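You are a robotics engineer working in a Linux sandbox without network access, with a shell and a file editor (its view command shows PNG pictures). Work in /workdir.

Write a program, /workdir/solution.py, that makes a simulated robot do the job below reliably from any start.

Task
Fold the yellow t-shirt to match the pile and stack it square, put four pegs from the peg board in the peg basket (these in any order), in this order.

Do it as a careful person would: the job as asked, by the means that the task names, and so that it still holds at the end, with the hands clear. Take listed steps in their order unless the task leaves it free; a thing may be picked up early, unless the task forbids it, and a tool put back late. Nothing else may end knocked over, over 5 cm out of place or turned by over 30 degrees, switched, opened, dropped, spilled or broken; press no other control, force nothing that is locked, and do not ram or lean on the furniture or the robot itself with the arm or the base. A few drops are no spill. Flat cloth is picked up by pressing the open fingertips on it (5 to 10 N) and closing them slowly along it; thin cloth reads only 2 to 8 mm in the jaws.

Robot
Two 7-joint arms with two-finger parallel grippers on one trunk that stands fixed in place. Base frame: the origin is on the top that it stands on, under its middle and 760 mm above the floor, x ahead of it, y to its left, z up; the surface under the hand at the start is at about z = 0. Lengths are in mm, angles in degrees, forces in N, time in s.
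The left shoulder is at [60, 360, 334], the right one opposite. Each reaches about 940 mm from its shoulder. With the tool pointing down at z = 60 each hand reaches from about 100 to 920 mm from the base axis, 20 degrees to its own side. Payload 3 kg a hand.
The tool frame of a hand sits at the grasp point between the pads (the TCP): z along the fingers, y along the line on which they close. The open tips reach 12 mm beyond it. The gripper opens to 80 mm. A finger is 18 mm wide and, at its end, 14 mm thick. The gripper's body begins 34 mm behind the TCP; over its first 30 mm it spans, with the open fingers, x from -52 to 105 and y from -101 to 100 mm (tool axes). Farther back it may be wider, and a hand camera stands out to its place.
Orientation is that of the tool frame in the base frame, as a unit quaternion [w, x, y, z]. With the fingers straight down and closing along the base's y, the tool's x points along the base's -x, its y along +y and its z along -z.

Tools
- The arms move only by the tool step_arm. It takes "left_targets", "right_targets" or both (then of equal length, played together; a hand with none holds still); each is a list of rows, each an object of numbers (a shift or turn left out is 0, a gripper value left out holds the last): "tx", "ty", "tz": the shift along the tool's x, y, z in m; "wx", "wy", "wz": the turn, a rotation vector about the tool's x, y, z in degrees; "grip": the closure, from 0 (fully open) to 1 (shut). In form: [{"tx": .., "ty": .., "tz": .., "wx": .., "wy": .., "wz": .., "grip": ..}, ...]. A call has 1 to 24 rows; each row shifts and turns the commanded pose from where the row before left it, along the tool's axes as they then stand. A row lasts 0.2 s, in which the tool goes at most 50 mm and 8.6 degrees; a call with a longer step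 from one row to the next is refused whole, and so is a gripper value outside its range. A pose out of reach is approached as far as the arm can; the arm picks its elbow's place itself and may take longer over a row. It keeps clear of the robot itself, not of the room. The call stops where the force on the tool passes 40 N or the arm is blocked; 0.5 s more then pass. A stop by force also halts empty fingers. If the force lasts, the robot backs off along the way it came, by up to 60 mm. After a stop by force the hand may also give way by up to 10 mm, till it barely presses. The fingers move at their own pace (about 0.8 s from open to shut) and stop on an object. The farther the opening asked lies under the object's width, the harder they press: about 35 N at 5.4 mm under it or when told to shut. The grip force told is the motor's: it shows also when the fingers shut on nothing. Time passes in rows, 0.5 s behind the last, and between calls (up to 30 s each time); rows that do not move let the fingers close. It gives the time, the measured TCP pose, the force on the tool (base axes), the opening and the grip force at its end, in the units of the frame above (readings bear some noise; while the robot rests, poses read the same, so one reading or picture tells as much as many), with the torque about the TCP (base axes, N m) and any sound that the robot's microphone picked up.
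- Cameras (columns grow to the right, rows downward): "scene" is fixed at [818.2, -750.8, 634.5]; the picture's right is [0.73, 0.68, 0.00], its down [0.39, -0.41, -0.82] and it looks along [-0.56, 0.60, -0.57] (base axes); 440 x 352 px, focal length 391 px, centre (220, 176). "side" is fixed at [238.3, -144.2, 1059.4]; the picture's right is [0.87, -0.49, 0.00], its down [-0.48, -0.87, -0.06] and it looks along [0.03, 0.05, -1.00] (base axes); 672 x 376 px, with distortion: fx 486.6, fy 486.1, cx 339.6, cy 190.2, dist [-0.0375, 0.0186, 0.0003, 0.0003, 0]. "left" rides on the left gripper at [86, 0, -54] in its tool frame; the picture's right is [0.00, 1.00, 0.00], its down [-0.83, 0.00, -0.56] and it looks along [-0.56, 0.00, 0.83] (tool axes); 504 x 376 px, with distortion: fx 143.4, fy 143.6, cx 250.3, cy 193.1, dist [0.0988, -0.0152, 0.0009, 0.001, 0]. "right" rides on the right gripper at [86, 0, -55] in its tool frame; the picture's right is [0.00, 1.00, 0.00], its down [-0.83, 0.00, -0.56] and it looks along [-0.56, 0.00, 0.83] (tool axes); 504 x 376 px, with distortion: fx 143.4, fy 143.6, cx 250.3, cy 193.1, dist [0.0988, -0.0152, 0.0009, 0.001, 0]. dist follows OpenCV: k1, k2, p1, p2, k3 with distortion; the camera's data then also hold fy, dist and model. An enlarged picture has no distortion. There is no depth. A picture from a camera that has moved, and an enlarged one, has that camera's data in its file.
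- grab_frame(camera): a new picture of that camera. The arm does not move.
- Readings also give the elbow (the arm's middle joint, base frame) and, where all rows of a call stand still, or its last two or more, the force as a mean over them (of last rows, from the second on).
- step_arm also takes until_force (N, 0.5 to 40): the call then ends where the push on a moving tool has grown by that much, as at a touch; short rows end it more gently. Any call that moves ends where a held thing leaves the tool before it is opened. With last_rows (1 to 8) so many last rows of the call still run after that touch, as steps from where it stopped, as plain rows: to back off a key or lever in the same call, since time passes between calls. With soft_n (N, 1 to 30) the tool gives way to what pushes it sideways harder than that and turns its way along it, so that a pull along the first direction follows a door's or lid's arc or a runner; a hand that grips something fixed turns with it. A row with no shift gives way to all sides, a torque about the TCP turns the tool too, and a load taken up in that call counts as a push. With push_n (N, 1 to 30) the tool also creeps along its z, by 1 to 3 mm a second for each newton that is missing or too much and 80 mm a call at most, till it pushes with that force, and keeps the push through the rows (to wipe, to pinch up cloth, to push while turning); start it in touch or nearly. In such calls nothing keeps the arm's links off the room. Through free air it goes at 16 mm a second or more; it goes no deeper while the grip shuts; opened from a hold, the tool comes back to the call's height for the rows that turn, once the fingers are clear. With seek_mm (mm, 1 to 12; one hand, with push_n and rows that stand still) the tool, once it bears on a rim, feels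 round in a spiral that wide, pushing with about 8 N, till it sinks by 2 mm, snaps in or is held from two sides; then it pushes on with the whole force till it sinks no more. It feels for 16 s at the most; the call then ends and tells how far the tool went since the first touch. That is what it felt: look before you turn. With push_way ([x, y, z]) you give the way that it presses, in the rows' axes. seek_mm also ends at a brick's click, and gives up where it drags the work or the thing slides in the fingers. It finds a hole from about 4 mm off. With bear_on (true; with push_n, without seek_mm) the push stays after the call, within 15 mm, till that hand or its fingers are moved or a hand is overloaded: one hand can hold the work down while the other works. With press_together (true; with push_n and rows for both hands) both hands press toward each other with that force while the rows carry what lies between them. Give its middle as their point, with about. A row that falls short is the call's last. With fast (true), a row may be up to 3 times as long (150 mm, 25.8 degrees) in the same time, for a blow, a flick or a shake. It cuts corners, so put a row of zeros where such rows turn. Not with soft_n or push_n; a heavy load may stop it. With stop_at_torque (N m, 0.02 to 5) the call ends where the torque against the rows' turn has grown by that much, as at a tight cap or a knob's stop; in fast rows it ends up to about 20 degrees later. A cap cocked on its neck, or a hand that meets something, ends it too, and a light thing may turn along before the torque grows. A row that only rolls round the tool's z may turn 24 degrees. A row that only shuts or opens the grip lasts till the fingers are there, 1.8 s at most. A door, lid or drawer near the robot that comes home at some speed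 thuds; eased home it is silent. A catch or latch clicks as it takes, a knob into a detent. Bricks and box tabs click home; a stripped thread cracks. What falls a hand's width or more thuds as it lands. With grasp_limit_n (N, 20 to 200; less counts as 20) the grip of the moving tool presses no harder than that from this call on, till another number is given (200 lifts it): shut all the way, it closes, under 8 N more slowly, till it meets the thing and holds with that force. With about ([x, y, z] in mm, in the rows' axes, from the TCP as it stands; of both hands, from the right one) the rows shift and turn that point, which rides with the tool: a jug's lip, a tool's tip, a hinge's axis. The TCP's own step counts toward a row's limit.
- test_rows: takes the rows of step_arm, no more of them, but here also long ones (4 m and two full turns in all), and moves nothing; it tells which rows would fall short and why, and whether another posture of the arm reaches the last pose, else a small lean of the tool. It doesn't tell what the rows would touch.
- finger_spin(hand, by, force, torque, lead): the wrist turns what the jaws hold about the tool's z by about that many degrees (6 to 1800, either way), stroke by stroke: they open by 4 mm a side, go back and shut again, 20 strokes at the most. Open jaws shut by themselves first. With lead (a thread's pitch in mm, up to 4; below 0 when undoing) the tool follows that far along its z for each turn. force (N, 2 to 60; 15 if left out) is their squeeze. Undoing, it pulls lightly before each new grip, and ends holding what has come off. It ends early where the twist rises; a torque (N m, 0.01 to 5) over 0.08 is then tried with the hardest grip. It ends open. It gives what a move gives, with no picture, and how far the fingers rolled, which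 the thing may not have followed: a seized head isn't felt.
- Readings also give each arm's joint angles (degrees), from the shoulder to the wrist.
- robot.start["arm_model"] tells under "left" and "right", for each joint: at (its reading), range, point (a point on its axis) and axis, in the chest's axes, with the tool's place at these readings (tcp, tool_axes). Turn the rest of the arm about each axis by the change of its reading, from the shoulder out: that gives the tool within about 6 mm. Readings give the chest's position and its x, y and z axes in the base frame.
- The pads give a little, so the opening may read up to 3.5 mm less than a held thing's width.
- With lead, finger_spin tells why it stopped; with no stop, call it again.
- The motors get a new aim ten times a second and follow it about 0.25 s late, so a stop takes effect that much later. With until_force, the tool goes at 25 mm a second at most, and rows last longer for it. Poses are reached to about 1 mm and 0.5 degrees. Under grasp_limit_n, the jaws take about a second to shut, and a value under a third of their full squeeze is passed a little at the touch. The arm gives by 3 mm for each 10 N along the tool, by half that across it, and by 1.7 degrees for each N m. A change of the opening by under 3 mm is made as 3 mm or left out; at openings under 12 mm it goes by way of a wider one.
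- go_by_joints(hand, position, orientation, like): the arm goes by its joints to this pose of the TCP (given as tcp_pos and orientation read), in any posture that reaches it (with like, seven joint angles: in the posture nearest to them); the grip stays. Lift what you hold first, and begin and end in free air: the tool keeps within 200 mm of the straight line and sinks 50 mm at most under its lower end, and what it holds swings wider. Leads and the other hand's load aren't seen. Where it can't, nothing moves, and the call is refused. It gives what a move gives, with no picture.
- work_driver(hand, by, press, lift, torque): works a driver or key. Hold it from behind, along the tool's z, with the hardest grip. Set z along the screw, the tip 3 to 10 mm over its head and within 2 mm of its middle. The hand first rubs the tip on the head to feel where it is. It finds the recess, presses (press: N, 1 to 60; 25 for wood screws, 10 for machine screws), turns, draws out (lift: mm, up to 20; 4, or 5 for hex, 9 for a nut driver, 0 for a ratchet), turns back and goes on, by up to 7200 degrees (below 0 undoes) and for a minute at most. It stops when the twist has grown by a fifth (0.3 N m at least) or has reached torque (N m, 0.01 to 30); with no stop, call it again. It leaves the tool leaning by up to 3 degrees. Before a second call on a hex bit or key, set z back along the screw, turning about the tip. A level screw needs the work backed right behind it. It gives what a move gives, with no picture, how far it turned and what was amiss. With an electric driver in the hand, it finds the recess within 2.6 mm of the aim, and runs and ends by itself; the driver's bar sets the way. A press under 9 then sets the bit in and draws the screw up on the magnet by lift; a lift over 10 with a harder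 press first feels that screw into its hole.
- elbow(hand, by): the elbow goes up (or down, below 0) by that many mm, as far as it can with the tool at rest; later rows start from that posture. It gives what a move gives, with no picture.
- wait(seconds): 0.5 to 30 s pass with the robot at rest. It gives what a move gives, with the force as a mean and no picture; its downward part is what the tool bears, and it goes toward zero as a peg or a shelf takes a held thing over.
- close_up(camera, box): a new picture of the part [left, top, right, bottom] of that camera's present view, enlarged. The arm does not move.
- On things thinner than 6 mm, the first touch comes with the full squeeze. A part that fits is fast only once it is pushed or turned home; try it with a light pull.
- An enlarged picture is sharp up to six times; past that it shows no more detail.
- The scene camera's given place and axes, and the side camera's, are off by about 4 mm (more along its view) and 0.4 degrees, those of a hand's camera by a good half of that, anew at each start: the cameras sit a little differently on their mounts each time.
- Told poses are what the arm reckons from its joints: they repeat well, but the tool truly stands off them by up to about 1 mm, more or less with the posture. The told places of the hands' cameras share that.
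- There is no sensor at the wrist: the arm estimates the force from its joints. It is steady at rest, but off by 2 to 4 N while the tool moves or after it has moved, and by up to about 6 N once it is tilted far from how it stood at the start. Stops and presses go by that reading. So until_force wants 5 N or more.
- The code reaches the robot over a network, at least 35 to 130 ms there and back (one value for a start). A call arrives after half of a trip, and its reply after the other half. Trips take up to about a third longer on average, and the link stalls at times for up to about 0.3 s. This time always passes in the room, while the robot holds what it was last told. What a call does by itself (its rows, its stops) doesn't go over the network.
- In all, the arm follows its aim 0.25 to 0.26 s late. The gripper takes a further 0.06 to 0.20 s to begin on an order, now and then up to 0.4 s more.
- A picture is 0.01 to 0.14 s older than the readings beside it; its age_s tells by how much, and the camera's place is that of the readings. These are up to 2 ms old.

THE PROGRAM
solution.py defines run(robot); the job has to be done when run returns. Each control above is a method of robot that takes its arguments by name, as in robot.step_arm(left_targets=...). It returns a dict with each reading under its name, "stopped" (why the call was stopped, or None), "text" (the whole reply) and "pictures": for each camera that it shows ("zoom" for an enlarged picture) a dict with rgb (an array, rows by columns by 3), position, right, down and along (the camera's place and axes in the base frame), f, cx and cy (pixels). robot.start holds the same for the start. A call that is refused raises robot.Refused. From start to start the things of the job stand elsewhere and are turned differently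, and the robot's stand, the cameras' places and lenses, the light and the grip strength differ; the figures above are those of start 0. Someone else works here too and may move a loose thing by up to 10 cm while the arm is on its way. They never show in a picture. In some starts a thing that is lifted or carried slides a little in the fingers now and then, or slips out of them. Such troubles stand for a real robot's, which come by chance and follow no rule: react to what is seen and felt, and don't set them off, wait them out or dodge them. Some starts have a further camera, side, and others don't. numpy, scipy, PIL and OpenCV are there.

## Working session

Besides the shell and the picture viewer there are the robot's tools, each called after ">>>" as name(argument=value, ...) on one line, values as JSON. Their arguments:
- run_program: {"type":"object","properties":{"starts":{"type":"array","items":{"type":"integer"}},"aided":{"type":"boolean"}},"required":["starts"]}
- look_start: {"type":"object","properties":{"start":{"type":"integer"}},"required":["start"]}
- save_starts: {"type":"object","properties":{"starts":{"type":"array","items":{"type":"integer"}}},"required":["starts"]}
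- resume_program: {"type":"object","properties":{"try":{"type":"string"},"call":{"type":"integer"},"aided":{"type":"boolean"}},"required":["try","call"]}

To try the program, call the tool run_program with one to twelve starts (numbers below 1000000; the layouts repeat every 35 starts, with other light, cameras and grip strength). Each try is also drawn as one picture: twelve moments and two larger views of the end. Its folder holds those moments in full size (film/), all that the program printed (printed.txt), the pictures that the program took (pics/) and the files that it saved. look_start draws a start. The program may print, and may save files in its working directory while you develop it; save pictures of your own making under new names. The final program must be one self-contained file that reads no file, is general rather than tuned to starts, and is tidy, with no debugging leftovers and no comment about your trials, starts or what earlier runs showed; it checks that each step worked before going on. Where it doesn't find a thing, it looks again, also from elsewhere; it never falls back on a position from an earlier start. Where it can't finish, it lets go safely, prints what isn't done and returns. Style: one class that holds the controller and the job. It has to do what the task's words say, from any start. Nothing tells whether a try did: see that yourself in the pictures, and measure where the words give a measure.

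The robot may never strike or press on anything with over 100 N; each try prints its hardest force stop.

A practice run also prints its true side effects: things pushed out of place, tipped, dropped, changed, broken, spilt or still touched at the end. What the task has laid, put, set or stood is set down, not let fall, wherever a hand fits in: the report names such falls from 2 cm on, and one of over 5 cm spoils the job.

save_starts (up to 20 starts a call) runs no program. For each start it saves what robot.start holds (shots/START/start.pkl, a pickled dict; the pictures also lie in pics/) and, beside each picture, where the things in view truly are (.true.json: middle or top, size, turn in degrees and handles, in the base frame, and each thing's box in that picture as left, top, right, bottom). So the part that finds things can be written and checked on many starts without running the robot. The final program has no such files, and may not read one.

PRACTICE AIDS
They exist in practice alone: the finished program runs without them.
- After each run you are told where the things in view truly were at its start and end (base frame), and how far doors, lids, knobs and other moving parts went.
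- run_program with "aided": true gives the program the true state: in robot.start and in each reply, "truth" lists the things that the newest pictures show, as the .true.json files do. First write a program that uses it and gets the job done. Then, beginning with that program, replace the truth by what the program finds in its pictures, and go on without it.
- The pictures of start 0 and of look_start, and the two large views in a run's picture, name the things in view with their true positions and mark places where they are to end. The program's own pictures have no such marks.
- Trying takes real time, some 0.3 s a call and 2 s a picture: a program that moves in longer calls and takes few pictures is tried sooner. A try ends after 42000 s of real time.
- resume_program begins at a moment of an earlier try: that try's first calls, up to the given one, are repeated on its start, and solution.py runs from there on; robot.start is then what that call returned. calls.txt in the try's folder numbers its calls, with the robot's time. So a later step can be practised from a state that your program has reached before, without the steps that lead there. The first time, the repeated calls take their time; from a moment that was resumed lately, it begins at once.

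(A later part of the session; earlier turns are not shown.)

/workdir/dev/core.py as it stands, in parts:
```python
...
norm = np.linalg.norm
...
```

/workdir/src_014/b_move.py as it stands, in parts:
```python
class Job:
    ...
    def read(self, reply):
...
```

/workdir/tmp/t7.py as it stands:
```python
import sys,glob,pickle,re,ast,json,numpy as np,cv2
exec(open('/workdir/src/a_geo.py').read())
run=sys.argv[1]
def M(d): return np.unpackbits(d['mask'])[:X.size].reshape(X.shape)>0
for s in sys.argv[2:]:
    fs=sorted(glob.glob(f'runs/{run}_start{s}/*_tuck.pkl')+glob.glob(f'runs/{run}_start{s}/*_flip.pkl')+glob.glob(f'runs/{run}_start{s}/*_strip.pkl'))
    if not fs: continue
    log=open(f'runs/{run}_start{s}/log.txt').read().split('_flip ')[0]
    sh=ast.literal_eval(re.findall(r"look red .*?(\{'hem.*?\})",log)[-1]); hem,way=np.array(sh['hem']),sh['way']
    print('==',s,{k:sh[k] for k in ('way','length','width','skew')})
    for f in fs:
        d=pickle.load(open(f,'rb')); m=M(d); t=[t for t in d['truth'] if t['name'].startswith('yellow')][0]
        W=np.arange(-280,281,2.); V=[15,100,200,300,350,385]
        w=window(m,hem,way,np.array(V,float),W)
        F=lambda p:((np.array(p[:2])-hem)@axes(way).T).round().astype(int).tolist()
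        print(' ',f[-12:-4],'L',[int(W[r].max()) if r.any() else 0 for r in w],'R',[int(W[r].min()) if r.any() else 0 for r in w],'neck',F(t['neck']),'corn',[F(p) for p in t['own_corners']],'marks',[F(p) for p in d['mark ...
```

```bash
cd /workdir; python3 tmp/t7.py 015 1 3 15 18 24 28 30 32 34 2 2>&1 | grep -v "_flip L \[1[3-9].*R \[-1[3-9]" | sed 's/marks.*//' | cut -c1-170; for s in 3 34 18; do echo == $s; sed -n '/_strip/,/END/p' runs/015_start$s/log.txt | cut -c1-170 | head -16; done
```

```text
== 1 {'way': -6.6, 'length': 427.4, 'width': 324.0, 'skew': 6}
  /05_flip L [100, 94, 84, 76, 70, 68] R [-144, -150, -156, -220, -190, -140] neck [423, -2] corn [[-6, -145], [7, 32], [367, 17], [305, -218]] 
  06_strip L [86, 84, 80, 72, 68, 66] R [-106, -100, -94, -88, -86, -84] neck [420, -5] corn [[-8, -66], [1, 19], [362, 15], [313, -36]] 
== 3 {'way': -10.4, 'length': 430.3, 'width': 324.0, 'skew': 4}
  /05_flip L [90, 88, 84, 80, 78, 76] R [-150, -154, -156, -212, -186, -146] neck [424, 7] corn [[9, -146], [9, 18], [363, -16], [307, -189]] 
  06_strip L [76, 80, 78, 76, 76, 78] R [-110, -104, -90, -84, -84, -82] neck [423, 8] corn [[2, -57], [5, 7], [361, -18], [299, -32]] 
== 15 {'way': -3.8, 'length': 430.3, 'width': 316.0, 'skew': 10}
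  /05_flip L [96, 96, 94, 88, 96, 76] R [-144, -150, -156, -218, -188, -152] neck [423, 0] corn [[0, -143], [13, 39], [371, 84], [301, -203]] 
  06_strip L [90, 92, 92, 88, 96, 78] R [-106, -96, -84, -80, -76, -74] neck [423, -1] corn [[-3, -61], [11, 30], [368, 84], [295, -22]] 
== 18 {'way': -9.3, 'length': 423.2, 'width': 306.0, 'skew': 12}
  /05_flip L [100, 110, 108, 104, 102, 98] R [-142, -152, -158, -198, -190, -152] neck [419, -3] corn [[19, -121], [12, 66], [338, 46], [318, -167]] 
  /06_flip L [92, 102, 106, 102, 102, 98] R [-100, -112, -100, -88, -86, -90] neck [419, -2] corn [[18, -78], [10, 55], [335, 43], [339, -51]] 
  07_strip L [80, 94, 100, 100, 102, 98] R [-108, -108, -102, -88, -86, -88] neck [418, -1] corn [[15, -63], [7, 42], [333, 44], [338, -51]] 
== 24 {'way': 0.9, 'length': 428.9, 'width': 324.0, 'skew': 6}
  /08_flip L [98, 94, 88, 76, 72, 70] R [-144, -150, -154, -176, -154, -128] neck [426, -3] corn [[7, -143], [26, 36], [362, 15], [279, -183]] 
  09_strip L [80, 82, 82, 72, 68, 66] R [-100, -94, -82, -76, -74, -72] neck [424, -6] corn [[11, -45], [21, 21], [359, 13], [283, -83]] 
== 28 {'way': -8.9, 'length': 434.2, 'width': 322.0, 'skew': 12}
  /06_flip L [112, 112, 106, 94, 92, 88] R [-150, -152, -160, -232, -220, -144] neck [431, -5] corn [[3, -145], [10, 46], [351, -2], [337, -244]] 
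  07_strip L [100, 102, 98, 92, 92, 88] R [-90, -84, -86, -72, -78, -72] neck [427, -5] corn [[6, -43], [6, 32], [345, 3], [340, 0]] 
== 30 {'way': -6.9, 'length': 429.5, 'width': 322.0, 'skew': 6}
  /05_flip L [88, 88, 84, 74, 74, 72] R [-146, -148, -156, -214, -176, -142] neck [417, 2] corn [[2, -147], [10, 55], [369, 59], [291, -190]] 
  06_strip L [72, 78, 78, 72, 74, 72] R [-102, -98, -90, -86, -84, -80] neck [415, 3] corn [[-8, -56], [5, 45], [365, 59], [291, -29]] 
== 32 {'way': 1.03, 'length': 430.7, 'width': 326.0, 'skew': 4}
  /05_flip L [98, 94, 86, 80, 78, 74] R [-152, -156, -160, -212, -210, -168] neck [423, 1] corn [[0, -148], [8, 31], [371, 42], [332, -190]] 
  06_strip L [86, 86, 82, 78, 76, 74] R [-100, -94, -86, -78, -76, -74] neck [422, 1] corn [[-3, -45], [4, 18], [367, 40], [333, -12]] 
== 34 {'way': -0.91, 'length': 430.9, 'width': 322.0, 'skew': 8}
  /06_flip L [96, 92, 86, 76, 76, 74] R [-134, -142, -148, -200, -174, -126] neck [417, 2] corn [[-10, -129], [13, 12], [359, 17], [287, -202]] 
  07_strip L [80, 80, 80, 74, 74, 72] R [-104, -94, -84, -74, -74, -74] neck [414, 2] corn [[-8, -66], [9, -5], [355, 17], [300, -55]] 
== 2 {'way': -6.8, 'length': 430.4, 'width': 316.0, 'skew': 6}
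  /06_flip L [98, 102, 104, 98, 92, 94] R [-144, -144, -156, -232, -204, -142] neck [426, 3] corn [[8, -136], [29, 47], [359, 4], [323, -238]] 
  07_strip L [88, 96, 100, 96, 90, 94] R [-104, -96, -86, -78, -76, -70] neck [422, 1] corn [[-1, -48], [25, 36], [358, 5], [323, 4]] 
== 3
    keep 06_strip [[174.0, -25.0, 24.0], [189.0, 37.0, 17.0], [534.0, -51.0, 17.0], [471.0, -54.0, 22.0]] [600.0, -37.0, 4.0] 0.49 50.0
    spots {'left': [[302.2, 81.1], -100.4], 'right': [[348.3, -86.0], 79.6]}
[1980|104.9] pinch 8 L 300 80 139 (2 1 1) F -0 0 -1 w36.5 g0 j-7/6 R 349 -85 140 (-1 -1 -0) F 0 0 0 w36.0 g0 j-4/41
[1993|106.3] pinch 4 L 302 81 27 (0 0 -1) F -1 -1 -0 w36.5 g0 j17/2 R 349 -87 26 (-0 1 0) F 0 0 -1 w36.0 g0 j21/18
[2198|112.7] pinch {'push_n': 7} 5 L 303 80 17 (-1 0 10) F -1 -2 7 w6.2 g7 j19/1 R 349 -86 17 (-0 -1 9) F 0 -0 7 w2.5 g16 j23/15
    WEAK ['left']
[2243|114.1] pinch 2 L 303 81 17 (0 -0 0) F -2 -2 6 w5.2 g24 j19/1
[2294|115.8] turn_over 6 L 400 63 111 (0 -0 4) F -3 -0 -1 w5.0 g24 j8/5 R 371 -91 50 (0 1 3) F -1 -1 0 w2.2 g16 j18/26
[2356|117.4] turn_over 5 L 497 45 50 (-0 0 -0) F -2 -1 0 w5.0 g24 j27/3 R 395 -94 50 (-1 -0 -0) F 1 0 0 w2.2 g16 j19/25
[2569|123.0] turn_over 1 L 497 45 50 (0 0 -0) F -1 -0 -0 w16.0 g0 j27/3 R 395 -94 50 (0 0 0) F 1 -0 -0 w16.2 g0 j19/25
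[2613|124.2] turn_over 2 L 514 42 66 (0 -0 0) F -2 -2 -0 w16.0 g0 j27/3 R 411 -97 66 (1 -0 -0) F 0 0 -0 w16.2 g0 j18/30
[2632|127.1] clear 8 L 372 310 480 (-2 0 -0) F -1 -0 -1 w40.0 g0 j-41/0 R 400 -401 340 (-0 1 0) F -0 -0 1 w40.2 g0 j-38/8
    pile [414.6, 330.9] -10.5 [202.9, 169.2] {'centre': [413.0, 332.0, 41.0], 'size': [189.0, 229.0, 21.0], 'yaw': 79.0, 'tilt': 0, 'foot_top_z': [31.0, 52.0]}
    keep 07_pile [[339.0, 56.0, 21.0], [387.0, 55.0, 45.0], [524.0, -44.0, 17.0], [462.0, -54.0, 22.0]] [589.0, -28.0, 4.0] 0.3 62.0
[2637|128.7] clear 4 L 339 -38 560 (1 1 0) F -1 -1 -0 w40.0 g0 j-1/30 R 400 -400 340 (0 0 0) F 0 -1 1 w40.2 g0 j-38/9
    shape [455.5, -14.2] -15.4 [261.6, 168.0] out 18.7
== 34
    keep 07_strip [[181.0, -32.0, 13.0], [199.0, 28.0, 16.0], [545.0, 45.0, 20.0], [489.0, -26.0, 13.0]] [604.0, 29.0, 3.0] 0.47 52.0
    spots {'left': [[301.8, 106.5], -91.9], 'right': [[355.2, -51.4], 88.1]}
[2495|122.1] pinch 7 L 300 106 139 (2 1 1) F 2 0 -1 w35.6 g0 j-11/29 R 355 -51 141 (0 -0 -1) F -0 -1 -2 w36.0 g0 j1/40
[2512|123.4] pinch 4 L 301 106 26 (1 0 -0) F 1 1 -1 w35.6 g0 j16/6 R 356 -50 26 (-1 -1 0) F -1 -1 1 w36.0 g0 j24/19
[2714|129.9] pinch {'push_n': 7} 5 L 301 106 16 (-0 0 11) F 4 1 7 w2.0 g33 j19/2 R 356 -50 16 (0 -0 9) F -2 -2 7 w2.4 g12 j25/17
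[2759|131.6] turn_over 6 L 390 104 105 (0 -1 2) F 2 -0 -2 w2.0 g33 j6/26 R 384 -52 55 (0 0 3) F -2 -1 -1 w2.4 g13 j20/26
[2799|133.2] turn_over 5 L 478 99 49 (-0 1 1) F 2 0 -2 w2.0 g33 j24/17 R 414 -53 50 (0 0 -0) F -1 -2 -0 w2.4 g12 j23/24
[2824|134.1] turn_over 1 L 478 99 49 (0 0 -0) F 2 0 -2 w16.0 g0 j24/17 R 414 -53 50 (0 0 0) F -1 -2 -0 w16.4 g0 j23/24
[2849|135.1] turn_over 2 L 496 100 66 (0 -0 0) F 2 1 -1 w16.0 g0 j23/19 R 432 -53 66 (-0 0 -0) F -2 -2 -1 w16.4 g0 j22/27
[2861|137.1] clear 7 L 370 308 481 (-0 2 -1) F 2 1 -2 w40.0 g0 j-42/11 R 399 -400 338 (1 0 2) F -0 0 -1 w40.4 g0 j-38/6
    pile [371.7, 391.4] 1.5 [202.3, 168.2] {'centre': [367.0, 389.0, 41.0], 'size': [189.0, 229.0, 21.0], 'yaw': 91.0, 'tilt': 0, 'foot_top_z': [31.0, 52.0]}
    keep 08_pile [[308.0, 64.0, 15.0], [361.0, 105.0, 19.0], [532.0, 51.0, 20.0], [480.0, -26.0, 13.0]] [591.0, 36.0, 3.0] 0.32 53.0
[2868|139.3] clear 4 L 340 7 558 (-0 1 2) F 0 1 -2 w40.0 g0 j-12/44 R 401 -400 340 (-1 -0 0) F -0 0 -1 w40.4 g0 j-38/7
    shape [451.7, 44.0] 6.1 [276.4, 183.9] out 28.2
    keep 09_packet [[308.0, 64.0, 15.0], [361.0, 105.0, 19.0], [532.0, 51.0, 20.0], [480.0, -26.0, 13.0]] [591.0, 36.0, 3.0] 0.32 53.0
    TROUBLE the folded shirt is out of shape fold_shirt>lift_packet>take_near_end
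== 18
    keep 07_strip [[199.0, -58.0, 9.0], [208.0, 47.0, 26.0], [530.0, -4.0, 38.0], [520.0, -99.0, 10.0]] [607.0, -62.0, 2.0] 0.55 41.0
    spots {'left': [[210.0, 58.3], -95.8], 'right': [[194.7, -74.8], 84.2]}
[2452|125.1] pinch 9 L 210 60 141 (-0 -2 -1) F -2 -2 2 w50.4 g0 j-13/25 R 236 -75 139 (0 0 1) F 2 -2 2 w50.0 g0 j-31/74
[2463|129.1] pinch joints right R 236 -75 140 (-0 -0 0) F 1 3 4 w50.0 g0 j-15/-38
[2482|130.9] pinch 4 L 211 58 26 (-1 0 0) F -1 -3 2 w50.4 g0 j16/3 R 195 -76 26 (-0 2 0) F 2 -1 4 w50.0 g0 j15/-7
[2621|135.3] pinch {'push_n': 7} 5 L 211 58 19 (0 0 7) F 2 -1 8 w3.1 g22 j17/0 R 195 -76 17 (-0 0 9) F 2 0 5 w0.0 g16 j18/-1
    MISSED ['right']
[2663|136.7] pinch 1 R 195 -76 16 (0 -0 0) F 0 -1 6 w57.4 g0 j18/-2
[2724|139.1] pinch {'push_n': 7} 5 R 196 -76 16 (-1 -0 0) F 2 1 6 w2.1 g21 j18/-3
[2800|142.2] turn_over 10 L 400 39 190 (-0 -1 0) F -2 -2 2 w3.1 g21 j0/21 R 387 -97 189 (-1 2 2) F 1 -0 1 w1.8 g21 j-14/-60
    keep 08_midL [[408.0, -109.0, 167.0], [399.0, 30.0, 182.0], [518.0, 0.0, 38.0], [516.0, -94.0, 11.0]] [600.0, -51.0, 2.0] 0.33 187.0
    keep 09_mid [[408.0, -109.0, 167.0], [399.0, 30.0, 182.0], [518.0, 0.0, 38.0], [516.0, -94.0, 11.0]] [600.0, -51.0, 2.0] 0.33 187.0
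[2923|147.4] turn_over 10 L 566 20 116 (23 -1 -66) F -0 -1 2 w3.1 g21 j-51/-118 R 558 -114 112 (18 -1 -62) F 1 -0 1 w1.8 g21 j32/-47
    TROUBLE an arm fell short of its goal fold_shirt>fold_in_half>turn_over>go>play
[3016|151.2] recover 12 L 459 15 71 (1 -0 -1) F -1 -2 3 w3.1 g20 j-49/-118 R 460 -119 70 (-0 0 0) F -1 -1 3 w1.8 g21 j24/-41
[3046|152.4] recover 1 L 460 16 70 (-0 -0 1) F -2 -2 3 w36.0 g0 j-49/-118 R 461 -119 70 (-0 -0 -0) F -1 0 3 w36.0 g0 j24/-41
```

```bash
cd /workdir; cat > tmp/t15.py <<'E'
import sys,re,ast,numpy as np
sys.path.insert(0,'dev'); import kin
run=sys.argv[1]
def swivel(h,q):
    p,R,pts,ax=kin.fk(h,q); S,E,W=pts[1],pts[3],pts[5]; n=(W-S)/np.linalg.norm(W-S); e=E-S-n*((E-S)@n); up=np.array([0,0,1.])-n*n[2]
    return np.degrees(np.arctan2(np.cross(up,e)@n,up@e)),p,pts
for s in sys.argv[2:]:
    J=[l for l in open(f'runs/{run}_start{s}/joints.txt')]; steps=[l for l in open(f'runs/{run}_start{s}/log.txt') if l.startswith('[')]
    log=open(f'runs/{run}_start{s}/log.txt').read(); t0=float(re.findall(r'\|([ \d.]+)\]',log.split('_strip ')[0])[-1]); t1=float(re.findall(r'\|([ \d.]+)\]',log.split('END')[0])[-1])
    print('==',s); last=None
    for j,st in zip(J,steps):
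        t=float(j.split()[0])
        if not t0<t<=t1 or 'push_n' in st or re.search(r'\] \w+ [12] ',st): continue
        qs=[np.array(eval(x)) for x in re.findall(r'\[.*?\]',j)]; (a,pa,A),(b,pb,B)=swivel('left',qs[0]),swivel('right',qs[1])
        if np.linalg.norm(pa-pb)>200: continue
        print(st.split(']')[1].split()[0][:10].ljust(10),pa.round().astype(int),'sw %d %d'%(a,b),'wrists %d'%np.linalg.norm(A[6]-B[6]),qs[0].round().astype(int),qs[1].round().astype(int))
E
python3 tmp/t15.py 015 18 1 15 24; python3 -c "
import sys; sys.path.insert(0,'/workdir/dev'); import kin; print(kin.M['left']['range'], kin.M['left']['axis'][0], kin.M['right']['axis'][0])"
```

```text
== 18
pinch      [210  60 141] sw 5 -30 wrists 135 [ 42 -14  25 167  13  26 -41] [ -4 -32  74 164  53  39 -62]
pinch      [210  60 141] sw 5 9 wrists 136 [ 42 -14  25 167  13  26 -42] [ 91 -15 -39 167 -21  26 -11]
pinch      [211  58  26] sw 0 -2 wrists 134 [ 52  16   3 162 -33   2  -8] [ 85  16  -7 163  55   2 -61]
turn_over  [400  40 190] sw 0 12 wrists 137 [ 22  -1  22 143   0  37 -53] [ 96 -14 -60 151 -20  38 -31]
turn_over  [566  20 116] sw -43 -23 wrists 133 [ 158  -52 -118  110  -57   56  -28] [ 75  32 -48 124  38  40 -83]
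recover    [460  16  70] sw -42 -16 wrists 135 [ 157  -49 -118  126  -64   47   -8] [ 78  25 -42 141  40  26 -88]
== 1
pinch      [205  57 141] sw 0 -12 wrists 136 [ 68 -13  -4 168  -3  25 -33] [ 17 -17  48 167  27  27 -40]
pinch      [205  58 141] sw -1 9 wrists 136 [ 68 -13  -4 168  -2  25 -34] [ 92 -16 -39 167 -22  27  -6]
pinch      [204  56  26] sw 0 0 wrists 131 [ 66  15   0 164   4   1 -38] [ 83  16  -3 164  54   1 -54]
turn_over  [391  22 187] sw 0 15 wrists 133 [ 56   1 -11 142   0  38 -54] [ 92 -19 -56 154 -25  39 -23]
turn_over  [579 -12  49] sw -36 -11 wrists 132 [ -7  54  47 102 -52  48 -34] [ 49  31 -23 127  26  27 -74]
pinch      [427  16 140] sw -3 0 wrists 132 [ 24  12  18 137  -7  33 -54] [ 65   0 -29 153   0  27 -41]
pinch      [426  17  36] sw -5 -5 wrists 134 [ 28  27  12 135 -16  19 -48] [ 56  20 -15 149  24  12 -60]
lift_packe [498   0 303] sw -1 7 wrists 133 [ 20   5  20 117  -2  59 -60] [ 60 -13 -30 136  -8  56 -43]
lay_on_pil [257 334 298] sw -33 -3 wrists 133 [ 30 -63 -25 167 -14  87 -52] [ 74  18 -11  98  15  74 -47]
lay_on_pil [474 392  84] sw -32 -11 wrists 132 [  96  -35 -111  148  -63   37  -36] [ 63  60 -14  63  14  59 -57]
lay_on_pil [414 376 283] sw -46 -9 wrists 135 [ 54 -52 -54 154 -42  69 -43] [ 69  35 -16  77  10  69 -53]
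== 15
pinch      [229  51 140] sw 15 -10 wrists 135 [  8 -17  61 163  32  30 -51] [ 21 -16  41 167  23  27 -50]
pinch      [231  50 140] sw 7 -10 wrists 135 [ 26 -12  39 164  17  26 -41] [ 21 -16  41 167  23  27 -50]
pinch      [230  50  26] sw -3 4 wrists 135 [ 42  18  10 159 -41   4   2] [ 31  17  14 161 -66   5  21]
turn_over  [409  49 178] sw 0 -4 wrists 133 [  9   1  33 143  -2  36 -47] [-10  -6  49 147   8  37 -57]
turn_over  [585  49  49] sw -11 18 wrists 133 [ 11  38  19 112 -21  34 -46] [ -2  40  29 112 -33  36 -41]
pinch      [451  46 140] sw -9 8 wrists 131 [ -4  14  41 137 -17  34 -38] [-15  12  49 142 -17  32 -44]
pinch      [451  48 140] sw -9 0 wrists 133 [ -4  14  41 137 -17  33 -38] [ 33   8   2 142  -1  30 -55]
pinch      [451  48  36] sw -14 0 wrists 133 [  6  30  28 134 -36  23 -25] [ 33  24   2 140  -3  16 -54]
lift_packe [521  50 305] sw -9 0 wrists 132 [-37   9  73 119 -10  59 -49] [ 28   0   3 123   0  57 -58]
lay_on_pil [328 435 295] sw -71 7 wrists 133 [-136   79  129  162  -50   90  -78] [60 31 15 81 -8 69  2]
lay_on_pil [542 367  84] sw -57 8 wrists 131 [-79  60  74 134 -77  59 -60] [ 46  54  10  74 -10  53 -15]
lay_on_pil [482 386 282] sw -60 7 wrists 132 [-105   59  111  141  -55   78  -69] [ 49  36  13  74  -8  70 -11]
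== 24
pinch      [160  41 140] sw 17 -21 wrists 150 [ 23 -21  59 166  37  31 -37] [  8 -25  60 168  40  34 -65]
pinch      [161  41 140] sw 10 -21 wrists 149 [ 37 -16  42 167  24  27 -29] [  8 -25  60 168  40  34 -65]
pinch      [161  41 140] sw 10 11 wrists 150 [ 37 -16  42 167  24  27 -29] [ 89 -18 -39 169 -26  30 -20]
pinch      [151  39  25] sw -4 0 wrists 128 [ 48  18  13 160 -56   5  31] [ 82  13  -2 170  31  -1 -46]
turn_over  [333  57 182] sw 6 9 wrists 133 [ 11 -11  39 154  12  35 -46] [ 85 -14 -42 154 -16  37 -39]
turn_over  [514  74  51] sw -19 -17 wrists 132 [ -7  35  36 126 -41  31 -24] [ 65  36 -31 121  34  32 -86]
pinch      [352  50 140] sw 0 0 wrists 130 [  9   1  38 152  -1  28 -37] [ 73  -2 -30 154  -2  27 -51]
pinch      [352  53  36] sw -7 -5 wrists 134 [ 20  22  20 148 -32  13 -15] [ 64  20 -15 151  28  11 -72]
lift_packe [423  58 306] sw 8 8 wrists 132 [  4 -14  35 135   9  57 -54] [ 71 -14 -33 136  -9  56 -49]
lay_on_pil [228 341 296] sw -39 -8 wrists 132 [ 30 -55 -39 163  -5  97 -45] [ 68  43 -13  60  27 113 -61]
lay_on_pil [423 455  87] sw -17 -17 wrists 146 [  86  -19 -111  157  -49   24  -40] [ 70  64 -20  60  23  45 -71]
lay_on_pil [366 422 281] sw -43 -16 wrists 133 [ 34 -55 -45 161 -38  69 -40] [ 74  46 -23  61  17  74 -66]
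[[-164.0, 164.0], [-99.0, 99.0], [-164.0, 164.0], [6.0, 174.0], [-164.0, 164.0], [-33.0, 179.0], [-209.0, 119.0]] [0.0, 0.0, -1.0] [0.0, 0.0, 1.0]
```

```bash
cd /workdir; ls; cat src/a_geo.py
```

```text
build.py
dev
mo.py
mo2.py
mont.py
pics
runs
shots
solution.py
src
src_013
src_014
start0
tmp
"""Folds the yellow t-shirt and stacks it on its pile, then puts the four pegs in their basket.

The shirt is shaken out and laid face down with its collar away from the robot. Its sides are folded in, it is
lifted by the shoulders, and it is laid on the pile in one to-and-fro stroke that folds it in half, collar on top.
Everything is found in pictures of the hand cameras, redrawn as plans of the table. Units are mm and degrees.
"""
import contextlib
import itertools

import cv2
import numpy as np
from numpy.linalg import norm
from scipy import ndimage as ndi
from scipy.spatial.transform import Rotation

HANDS = ('left', 'right')
SIDE = {'left': 1.0, 'right': -1.0}
OTHER = {'left': 'right', 'right': 'left'}
SHOULDER = {'left': np.array([60.0, 360.0]), 'right': np.array([60.0, -360.0])}
SHOULDER_HEIGHT = 334
WRIST_SPAN = (222, 690)
BODY = np.array([(x, y, -34) for x in (-40, 0, 40) for y in (-100, -50, 0, 50, 100)]
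                + [(x, y, -38) for x in (75, 105) for y in (-25, 25)], float)

CELL = 2.0
ORIGIN = np.array([-40.0, -600.0])
GRID = np.dstack(np.meshgrid(ORIGIN[0] + CELL * np.arange(400), ORIGIN[1] + CELL * np.arange(600)))
X, Y = GRID[..., 0], GRID[..., 1]

SHIRT = np.array([(0, 155), (130, 155), (237, 181), (275, 210), (310, 236), (350, 185)], float)
FOLD = 92
HANG = 230
PILE_TOP = 52
PILE_SIZE = np.array([224.0, 184.0])
BASKET_HALF = np.array([75.0, 65.0])
RIM = 50


def unit(v):
    return np.asarray(v, float) / max(norm(v), 1e-9)


def heading(deg):
    return np.array([np.cos(np.radians(deg)), np.sin(np.radians(deg))])


def axes(deg):
    return np.array([heading(deg), heading(deg + 90)])


def angle(v):
    return float(np.degrees(np.arctan2(v[1], v[0])))


def wrap(deg, near=0.0, period=360):
    return near + (deg - near + period / 2) % period - period / 2


def at(xy, z):
    return np.array([xy[0], xy[1], z], float)


def box(middle, half_x, half_y):
    return [at(np.add(middle, (x, y)), 0) for x in (-half_x, half_x) for y in (-half_y, half_y)]


def attitude(yaw, lean):
    """Tool axes for fingers that point down, turned by yaw and leaning toward the level vector lean."""
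    turn = Rotation.from_rotvec([lean[1], -lean[0], 0], degrees=True) * Rotation.from_euler('z', yaw, degrees=True)
    return turn.as_matrix() @ np.diag([-1.0, 1.0, -1.0])


def strain(hand, pos, lean):
    """By how much a pose puts the wrist too near to its shoulder or too far from it."""
    fingers = attitude(0, lean)[:, 2]
    flange = np.asarray(pos, float) - at(SHOULDER[hand], SHOULDER_HEIGHT) - 207 * fingers
    level = at(flange, 0)
    span = norm(flange - 88 * unit(level - fingers * (level @ fingers)))
    return max(WRIST_SPAN[0] - span, span - WRIST_SPAN[1], 0)


def reachable(hand, pos, lean=(0, 0), way=None):
    """The lean nearest to the given one, changed along way, with which the arm reaches pos."""
    way = unit(pos[:2] - SHOULDER[hand]) if way is None else way
    leans = [np.asarray(lean, float) + k * way for k in sorted(range(-40, 41), key=abs)]
    easy = next((tried for tried in leans if strain(hand, pos, tried) == 0), None)
    return min(leans, key=lambda tried: strain(hand, pos, tried)) if easy is None else easy


def project(pic, points):
    d = np.asarray(points, float) - pic['position']
    depth = d @ pic['along']
    depth = np.where(depth > 1.0, depth, np.nan)
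    x, y = d @ pic['right'] / depth, d @ pic['down'] / depth
    if pic.get('dist') is not None:
        k1, k2, _, _, k3 = pic['dist']
        r = np.minimum(x * x + y * y, 4.5)
        x, y = np.array([x, y]) * (1 + r * (k1 + r * (k2 + r * k3)))
    return np.stack([pic['cx'] + pic['f'] * x, pic['cy'] + pic.get('fy', pic['f']) * y], -1)


def flatten(pic, z, grid=GRID):
    """A picture redrawn as a plan of the level z, and which of the plan's cells it shows."""
    uv = project(pic, np.dstack([grid, np.full(grid.shape[:2], float(z))]))
    u, v = np.moveaxis(np.nan_to_num(uv, nan=-9.0).astype(np.float32) - 0.5, 2, 0)
    height, width = pic['rgb'].shape[:2]
    seen = (u >= 0) & (u <= width - 1) & (v >= 0) & (v <= height - 1)
    return cv2.remap(pic['rgb'], u.copy(), v.copy(), cv2.INTER_LINEAR).astype(np.float32), seen


def tones(image, seen):
    """The warm cells (wood and the shirt), the blue ones, and of the warm ones the yellow and the red."""
    bright = image.max(2)
    table = np.median(image[seen & (bright <= np.percentile(bright[seen], 25))], 0) + 8
    balanced, level = image / (table / table.mean()) ** 0.7, table.mean() - 8
    r, g, b = np.moveaxis(cv2.GaussianBlur(balanced, (0, 0), 0.6), 2, 0)
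    warm = seen & (r - b > 0.36 * r) & (r - b > 0.3 * level + 8)
    blue = seen & (b - r > 0.22 * b) & (b > 1.3 * level + 10)
    tint = np.log(cv2.GaussianBlur(balanced, (0, 0), 1.0) + 4) @ (-1.4, 2.4, -1)
    return warm & (r - b > 0.45 * level + 8), blue, warm & (tint > 0.28), warm & (tint < -0.4)


def disc(mm):
    n = 2 * int(round(mm / CELL)) + 1
    return cv2.getStructuringElement(cv2.MORPH_ELLIPSE, (n, n))


def grow(mask, *steps):
    for mm in steps:
        mask = (cv2.dilate if mm > 0 else cv2.erode)(mask.astype(np.uint8), disc(abs(mm))) > 0
    return mask


def area(mask):
    return float(mask.sum()) * CELL ** 2


def parts(mask, least):
    """The connected parts of a mask that have at least that area, the largest first."""
    labels, n = ndi.label(mask)
    sizes = np.bincount(labels.ravel(), minlength=n + 1)[1:] * CELL ** 2
    return [ndi.binary_fill_holes(labels == i + 1) for i in np.argsort(-sizes) if sizes[i] >= least]


def sample(plan, points):
    cells = (np.asarray(points, float) - ORIGIN) / CELL
    values = ndi.map_coordinates(plan.astype(np.float32), cells.reshape(-1, 2).T[::-1], order=1)
    return values.reshape(cells.shape[:-1])


def window(mask, origin, direction, lengths, widths):
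    """A mask sampled in a turned frame: one row for each length along the direction, one column for each width."""
    return sample(mask, origin + np.dstack(np.meshgrid(lengths, widths, indexing='ij')) @ axes(direction)) > 0.5


def outline(mask):
    rings = cv2.findContours(mask.astype(np.uint8), cv2.RETR_EXTERNAL, cv2.CHAIN_APPROX_NONE)[0]
    return max(rings, key=len)[:, 0] * CELL + ORIGIN


def inward(mask, tip, depth):
    points = GRID[mask]
    return tip + depth * unit(points[norm(points - tip, axis=1) < 42].mean(0) - tip)


def corners(mask, radius=30):
    """Convex corners of a shape, each with the share of a disc round it that the shape fills."""
    ring, kernel = outline(mask), disc(radius).astype(np.float32)
    filled = sample(cv2.filter2D(mask.astype(np.float32), -1, kernel / kernel.sum()), ring)
    found = []
    for i in np.argsort(filled):
        if filled[i] < 0.43 and filled[i] <= filled[norm(ring - ring[i], axis=1) < radius].min():
            if all(norm(ring[i] - tip) > radius for tip, _ in found):
                found.append((ring[i], filled[i]))
    return found


def rectangle(mask, near, span):
    """Middle, direction and size of the rectangle that a shape's sides follow."""
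    points, ring, fits = GRID[mask], outline(mask), []
    for direction in near + np.arange(-span, span + 0.1, 0.5):
        low, high = np.percentile(points @ axes(direction).T, [5, 95], axis=0)
        middle, half = (low + high) / 2, (high - low) / 1.8
        miss = np.minimum(abs((abs(ring @ axes(direction).T - middle) - half).max(1)), 10).mean()
        fits.append((miss, middle @ axes(direction), direction, 2 * half))
    return min(fits, key=lambda fit: fit[0])[1:]


def find_cloth(yellow, red):
    """The largest yellow thing, with its red print, or None."""
    found = parts(grow(yellow | grow(red, -2, 8, -6), 4, -4, -4, 6), 8000)
    return next((part for part in found if area(part & yellow) > 0.5 * area(part)), None)


def straight_ends(mask):
    """Pairs of corners that could end the hem: how unlike it they are, the corners, the way into the shirt."""
    for (p, sharp_p), (q, sharp_q) in itertools.combinations(corners(mask), 2):
        half, middle, way = norm(p - q) / 2, (p + q) / 2, angle(p - q) + 90
        if not 108 < half < 168:
            continue
        way += 180 * ((GRID[mask].mean(0) - middle) @ heading(way) < 0)
        inside = window(mask, middle, way, np.arange(14, 130, 8), np.linspace(14 - half, half - 14, 20)).mean()
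        before = window(mask, middle, way, np.arange(-60, -22, 6), np.linspace(-half, half, 20)).mean()
        beside = max(window(mask, middle, way, np.arange(0, 130, 8), side * np.arange(175, 215, 5)).mean()
                     for side in (-1, 1))
        unlike = 1 - inside + before + beside + max(sharp_p + sharp_q - 0.6, 0) + abs(2 * half - 295) / 500
        yield unlike, p, q, way


def pattern(mask, hem, way):
    """A spread shirt's hem middle, axis and size, and how badly its far end fits a collar between shoulders."""
    lengths, widths = np.arange(-40, 480, CELL), np.arange(-260, 261, CELL)
    trunk = np.arange(30, 201, CELL)
    for _ in range(2):
        rows = window(mask, hem, way, trunk, widths)
        low, high = widths[rows.argmax(1)], widths[::-1][rows[:, ::-1].argmax(1)]
        slope, shift = np.polyfit(trunk, (low + high) / 2, 1)
        hem, way = hem + shift * heading(way + 90), way + np.degrees(np.arctan(slope))
    shape = window(mask, hem, way, lengths, widths)
    near, far = lengths[shape.argmax(0)], lengths[::-1][shape[::-1].argmax(0)] * shape.any(0)
    fits = []
    for shift, tilt in itertools.product(range(-50, 51, 2), np.arange(-0.15, 0.16, 0.05)):
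        span = abs(widths - shift) < 100
        u = widths[span] - shift
        rest = far[span] - tilt * u - np.interp(abs(u), [0, 25, 46, 60, 100], [0, 1, 9, -3, -17])
        fits.append((np.minimum(abs(rest - np.median(rest)), 15).mean() + 3 * abs(tilt), np.median(rest), shift))
    misfit, length, shift = min(fits)
    hem, neck = hem + np.median(near[abs(widths) < 110]) * heading(way), hem + (length, shift) @ axes(way)
    return dict(hem=hem, way=angle(neck - hem), length=norm(neck - hem), width=np.median(high - low), skew=shift,
                misfit=misfit)


def patch(middle, radius, step):
    ticks = np.arange(-radius, radius + step / 2, step)
    return np.dstack(np.meshgrid(middle[0] + ticks, middle[1] + ticks))


def find_basket(pic, near, radius, directions, edge):
    """Middle and long direction of the basket's rim, or None."""
    grid, eye = patch(near, radius + 100, CELL), pic['position']
    image, seen = flatten(pic, RIM, grid)
    on_table = eye[0] + (grid[..., 0] - eye[0]) * eye[2] / (eye[2] - RIM) < edge - 7
    woven = np.where(seen & on_table, tones(image, seen)[0] * 2.0 - 1, 0).astype(np.float32)
    fits = []
    for direction in directions:
        out = norm(np.maximum(abs(patch((0, 0), 110, CELL) @ axes(direction).T) - (BASKET_HALF - 20), 0), axis=2) - 20
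        zones = (0.5, out < 0), (1, abs(out + 4) < 4), (-1, abs(out - 4) < 4)
        kernel = sum(weight * zone / zone.sum() for weight, zone in zones).astype(np.float32)
        score = cv2.filter2D(woven, -1, kernel, borderType=cv2.BORDER_CONSTANT)
        score[norm(grid - near, axis=2) > radius] = 0
        cell = np.unravel_index(score.argmax(), score.shape)
        fits.append((score[cell], grid[cell], direction))
    score, middle, direction = max(fits, key=lambda fit: fit[0])
    return (middle, direction) if score > 1.2 else None


def finger_room(spot, yaw, gap, pegs):
    """How far the open fingers at a spot stay from the pegs."""
    tips = spot + [(x, side * (gap / 2 + y)) for x in (-9, 0, 9) for y in (0, 7, 14) for side in (-1, 1)] @ axes(yaw)
    return min(((abs((tips - middle) @ axes(way).T) - (44, 8)).max(1).min() for _, middle, way in pegs), default=99)


def find_pegs(pic, grid, free, directions):
    """Pale, slotted bars of a peg's size on the free cells of a plan: (score, middle, direction), the clearest first."""
    step = grid[0, 1, 0] - grid[0, 0, 0]
    image, seen = flatten(pic, 24, grid)
    if not (seen & free).any():
        return []
    warm, _, yellow, _ = tones(image, seen)
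    free = free & seen & ~grow(yellow, -8, 12)
    red, green, blue = np.moveaxis(np.log(image + 4), 2, 0)
    table = seen & (red <= np.percentile(red[seen], 20))
    chroma = green - blue - min(np.median((green - blue)[table]), 0.1)
    wood = free & (warm | (chroma > 0.2) & (red > np.median(red[table]) + 0.5))
    if wood.sum() * step ** 2 < 400:
        return []
    tint = np.clip(chroma / np.median(chroma[wood]) * 5 - 1.2, 0, 1) * free
    ground = np.median(blue[wood] if wood.sum() * step ** 2 > 7000 else blue[seen & free])
    pale = cv2.morphologyEx(np.clip(blue - ground, 0, 0.55) * tint, cv2.MORPH_CLOSE, disc(4 * CELL / step))
    lit = np.clip(red - np.median(red[wood]) + 0.6, 0, 0.7) * tint

    def mean(plan, length, width):
        inside = np.minimum(frame - (length[0], width[0]), (length[1], width[1]) - frame)
        kernel = np.clip(inside / step + 0.5, 0, 1).prod(2).astype(np.float32)
        return cv2.filter2D(plan.astype(np.float32), -1, kernel / kernel.sum(), borderType=cv2.BORDER_CONSTANT)

    def slot(end):
        lengths = [np.sort(end * np.array(part)) for part in ((-4, 14), (14, 32), (-22, -8))]
        *dark, body = (mean(lit, length, (-1.5, 1.5)) for length in lengths)
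        prongs = [mean(lit, length, side) - middle for length, middle in zip(lengths, dark) for side in ((-7, -3), (3, 7))]
        return np.clip(np.min([body - dark[0], *prongs], 0), 0, None)

    scores = []
    for direction in directions:
        frame = patch((0, 0), 60, step) @ axes(direction).T
        steps = [mean(pale, third, (-7, 7)) - np.maximum(mean(pale, third, (-18, -11)), mean(pale, third, (11, 18)))
                 for third in ((-42, -14), (-14, 14), (14, 42))]
        steps += [mean(pale, end, (-7, 7)) - mean(pale, past, (-7, 7))
                  for end, past in (((30, 42), (47, 56)), ((-42, -30), (-56, -47)))]
        scores.append(0.6 * np.mean(steps, 0) + 0.4 * np.min(steps, 0) + np.maximum(slot(1), slot(-1)))
    best, turn, found = np.max(scores, 0), np.argmax(scores, 0), []
    while best.max() > 0.2:
        cell = np.unravel_index(best.argmax(), best.shape)
        found.append((best[cell], grid[cell], directions[turn[cell]]))
        best[(abs((grid - grid[cell]) @ axes(found[-1][2]).T) < (60, 20)).all(2)] = 0
    return found
```

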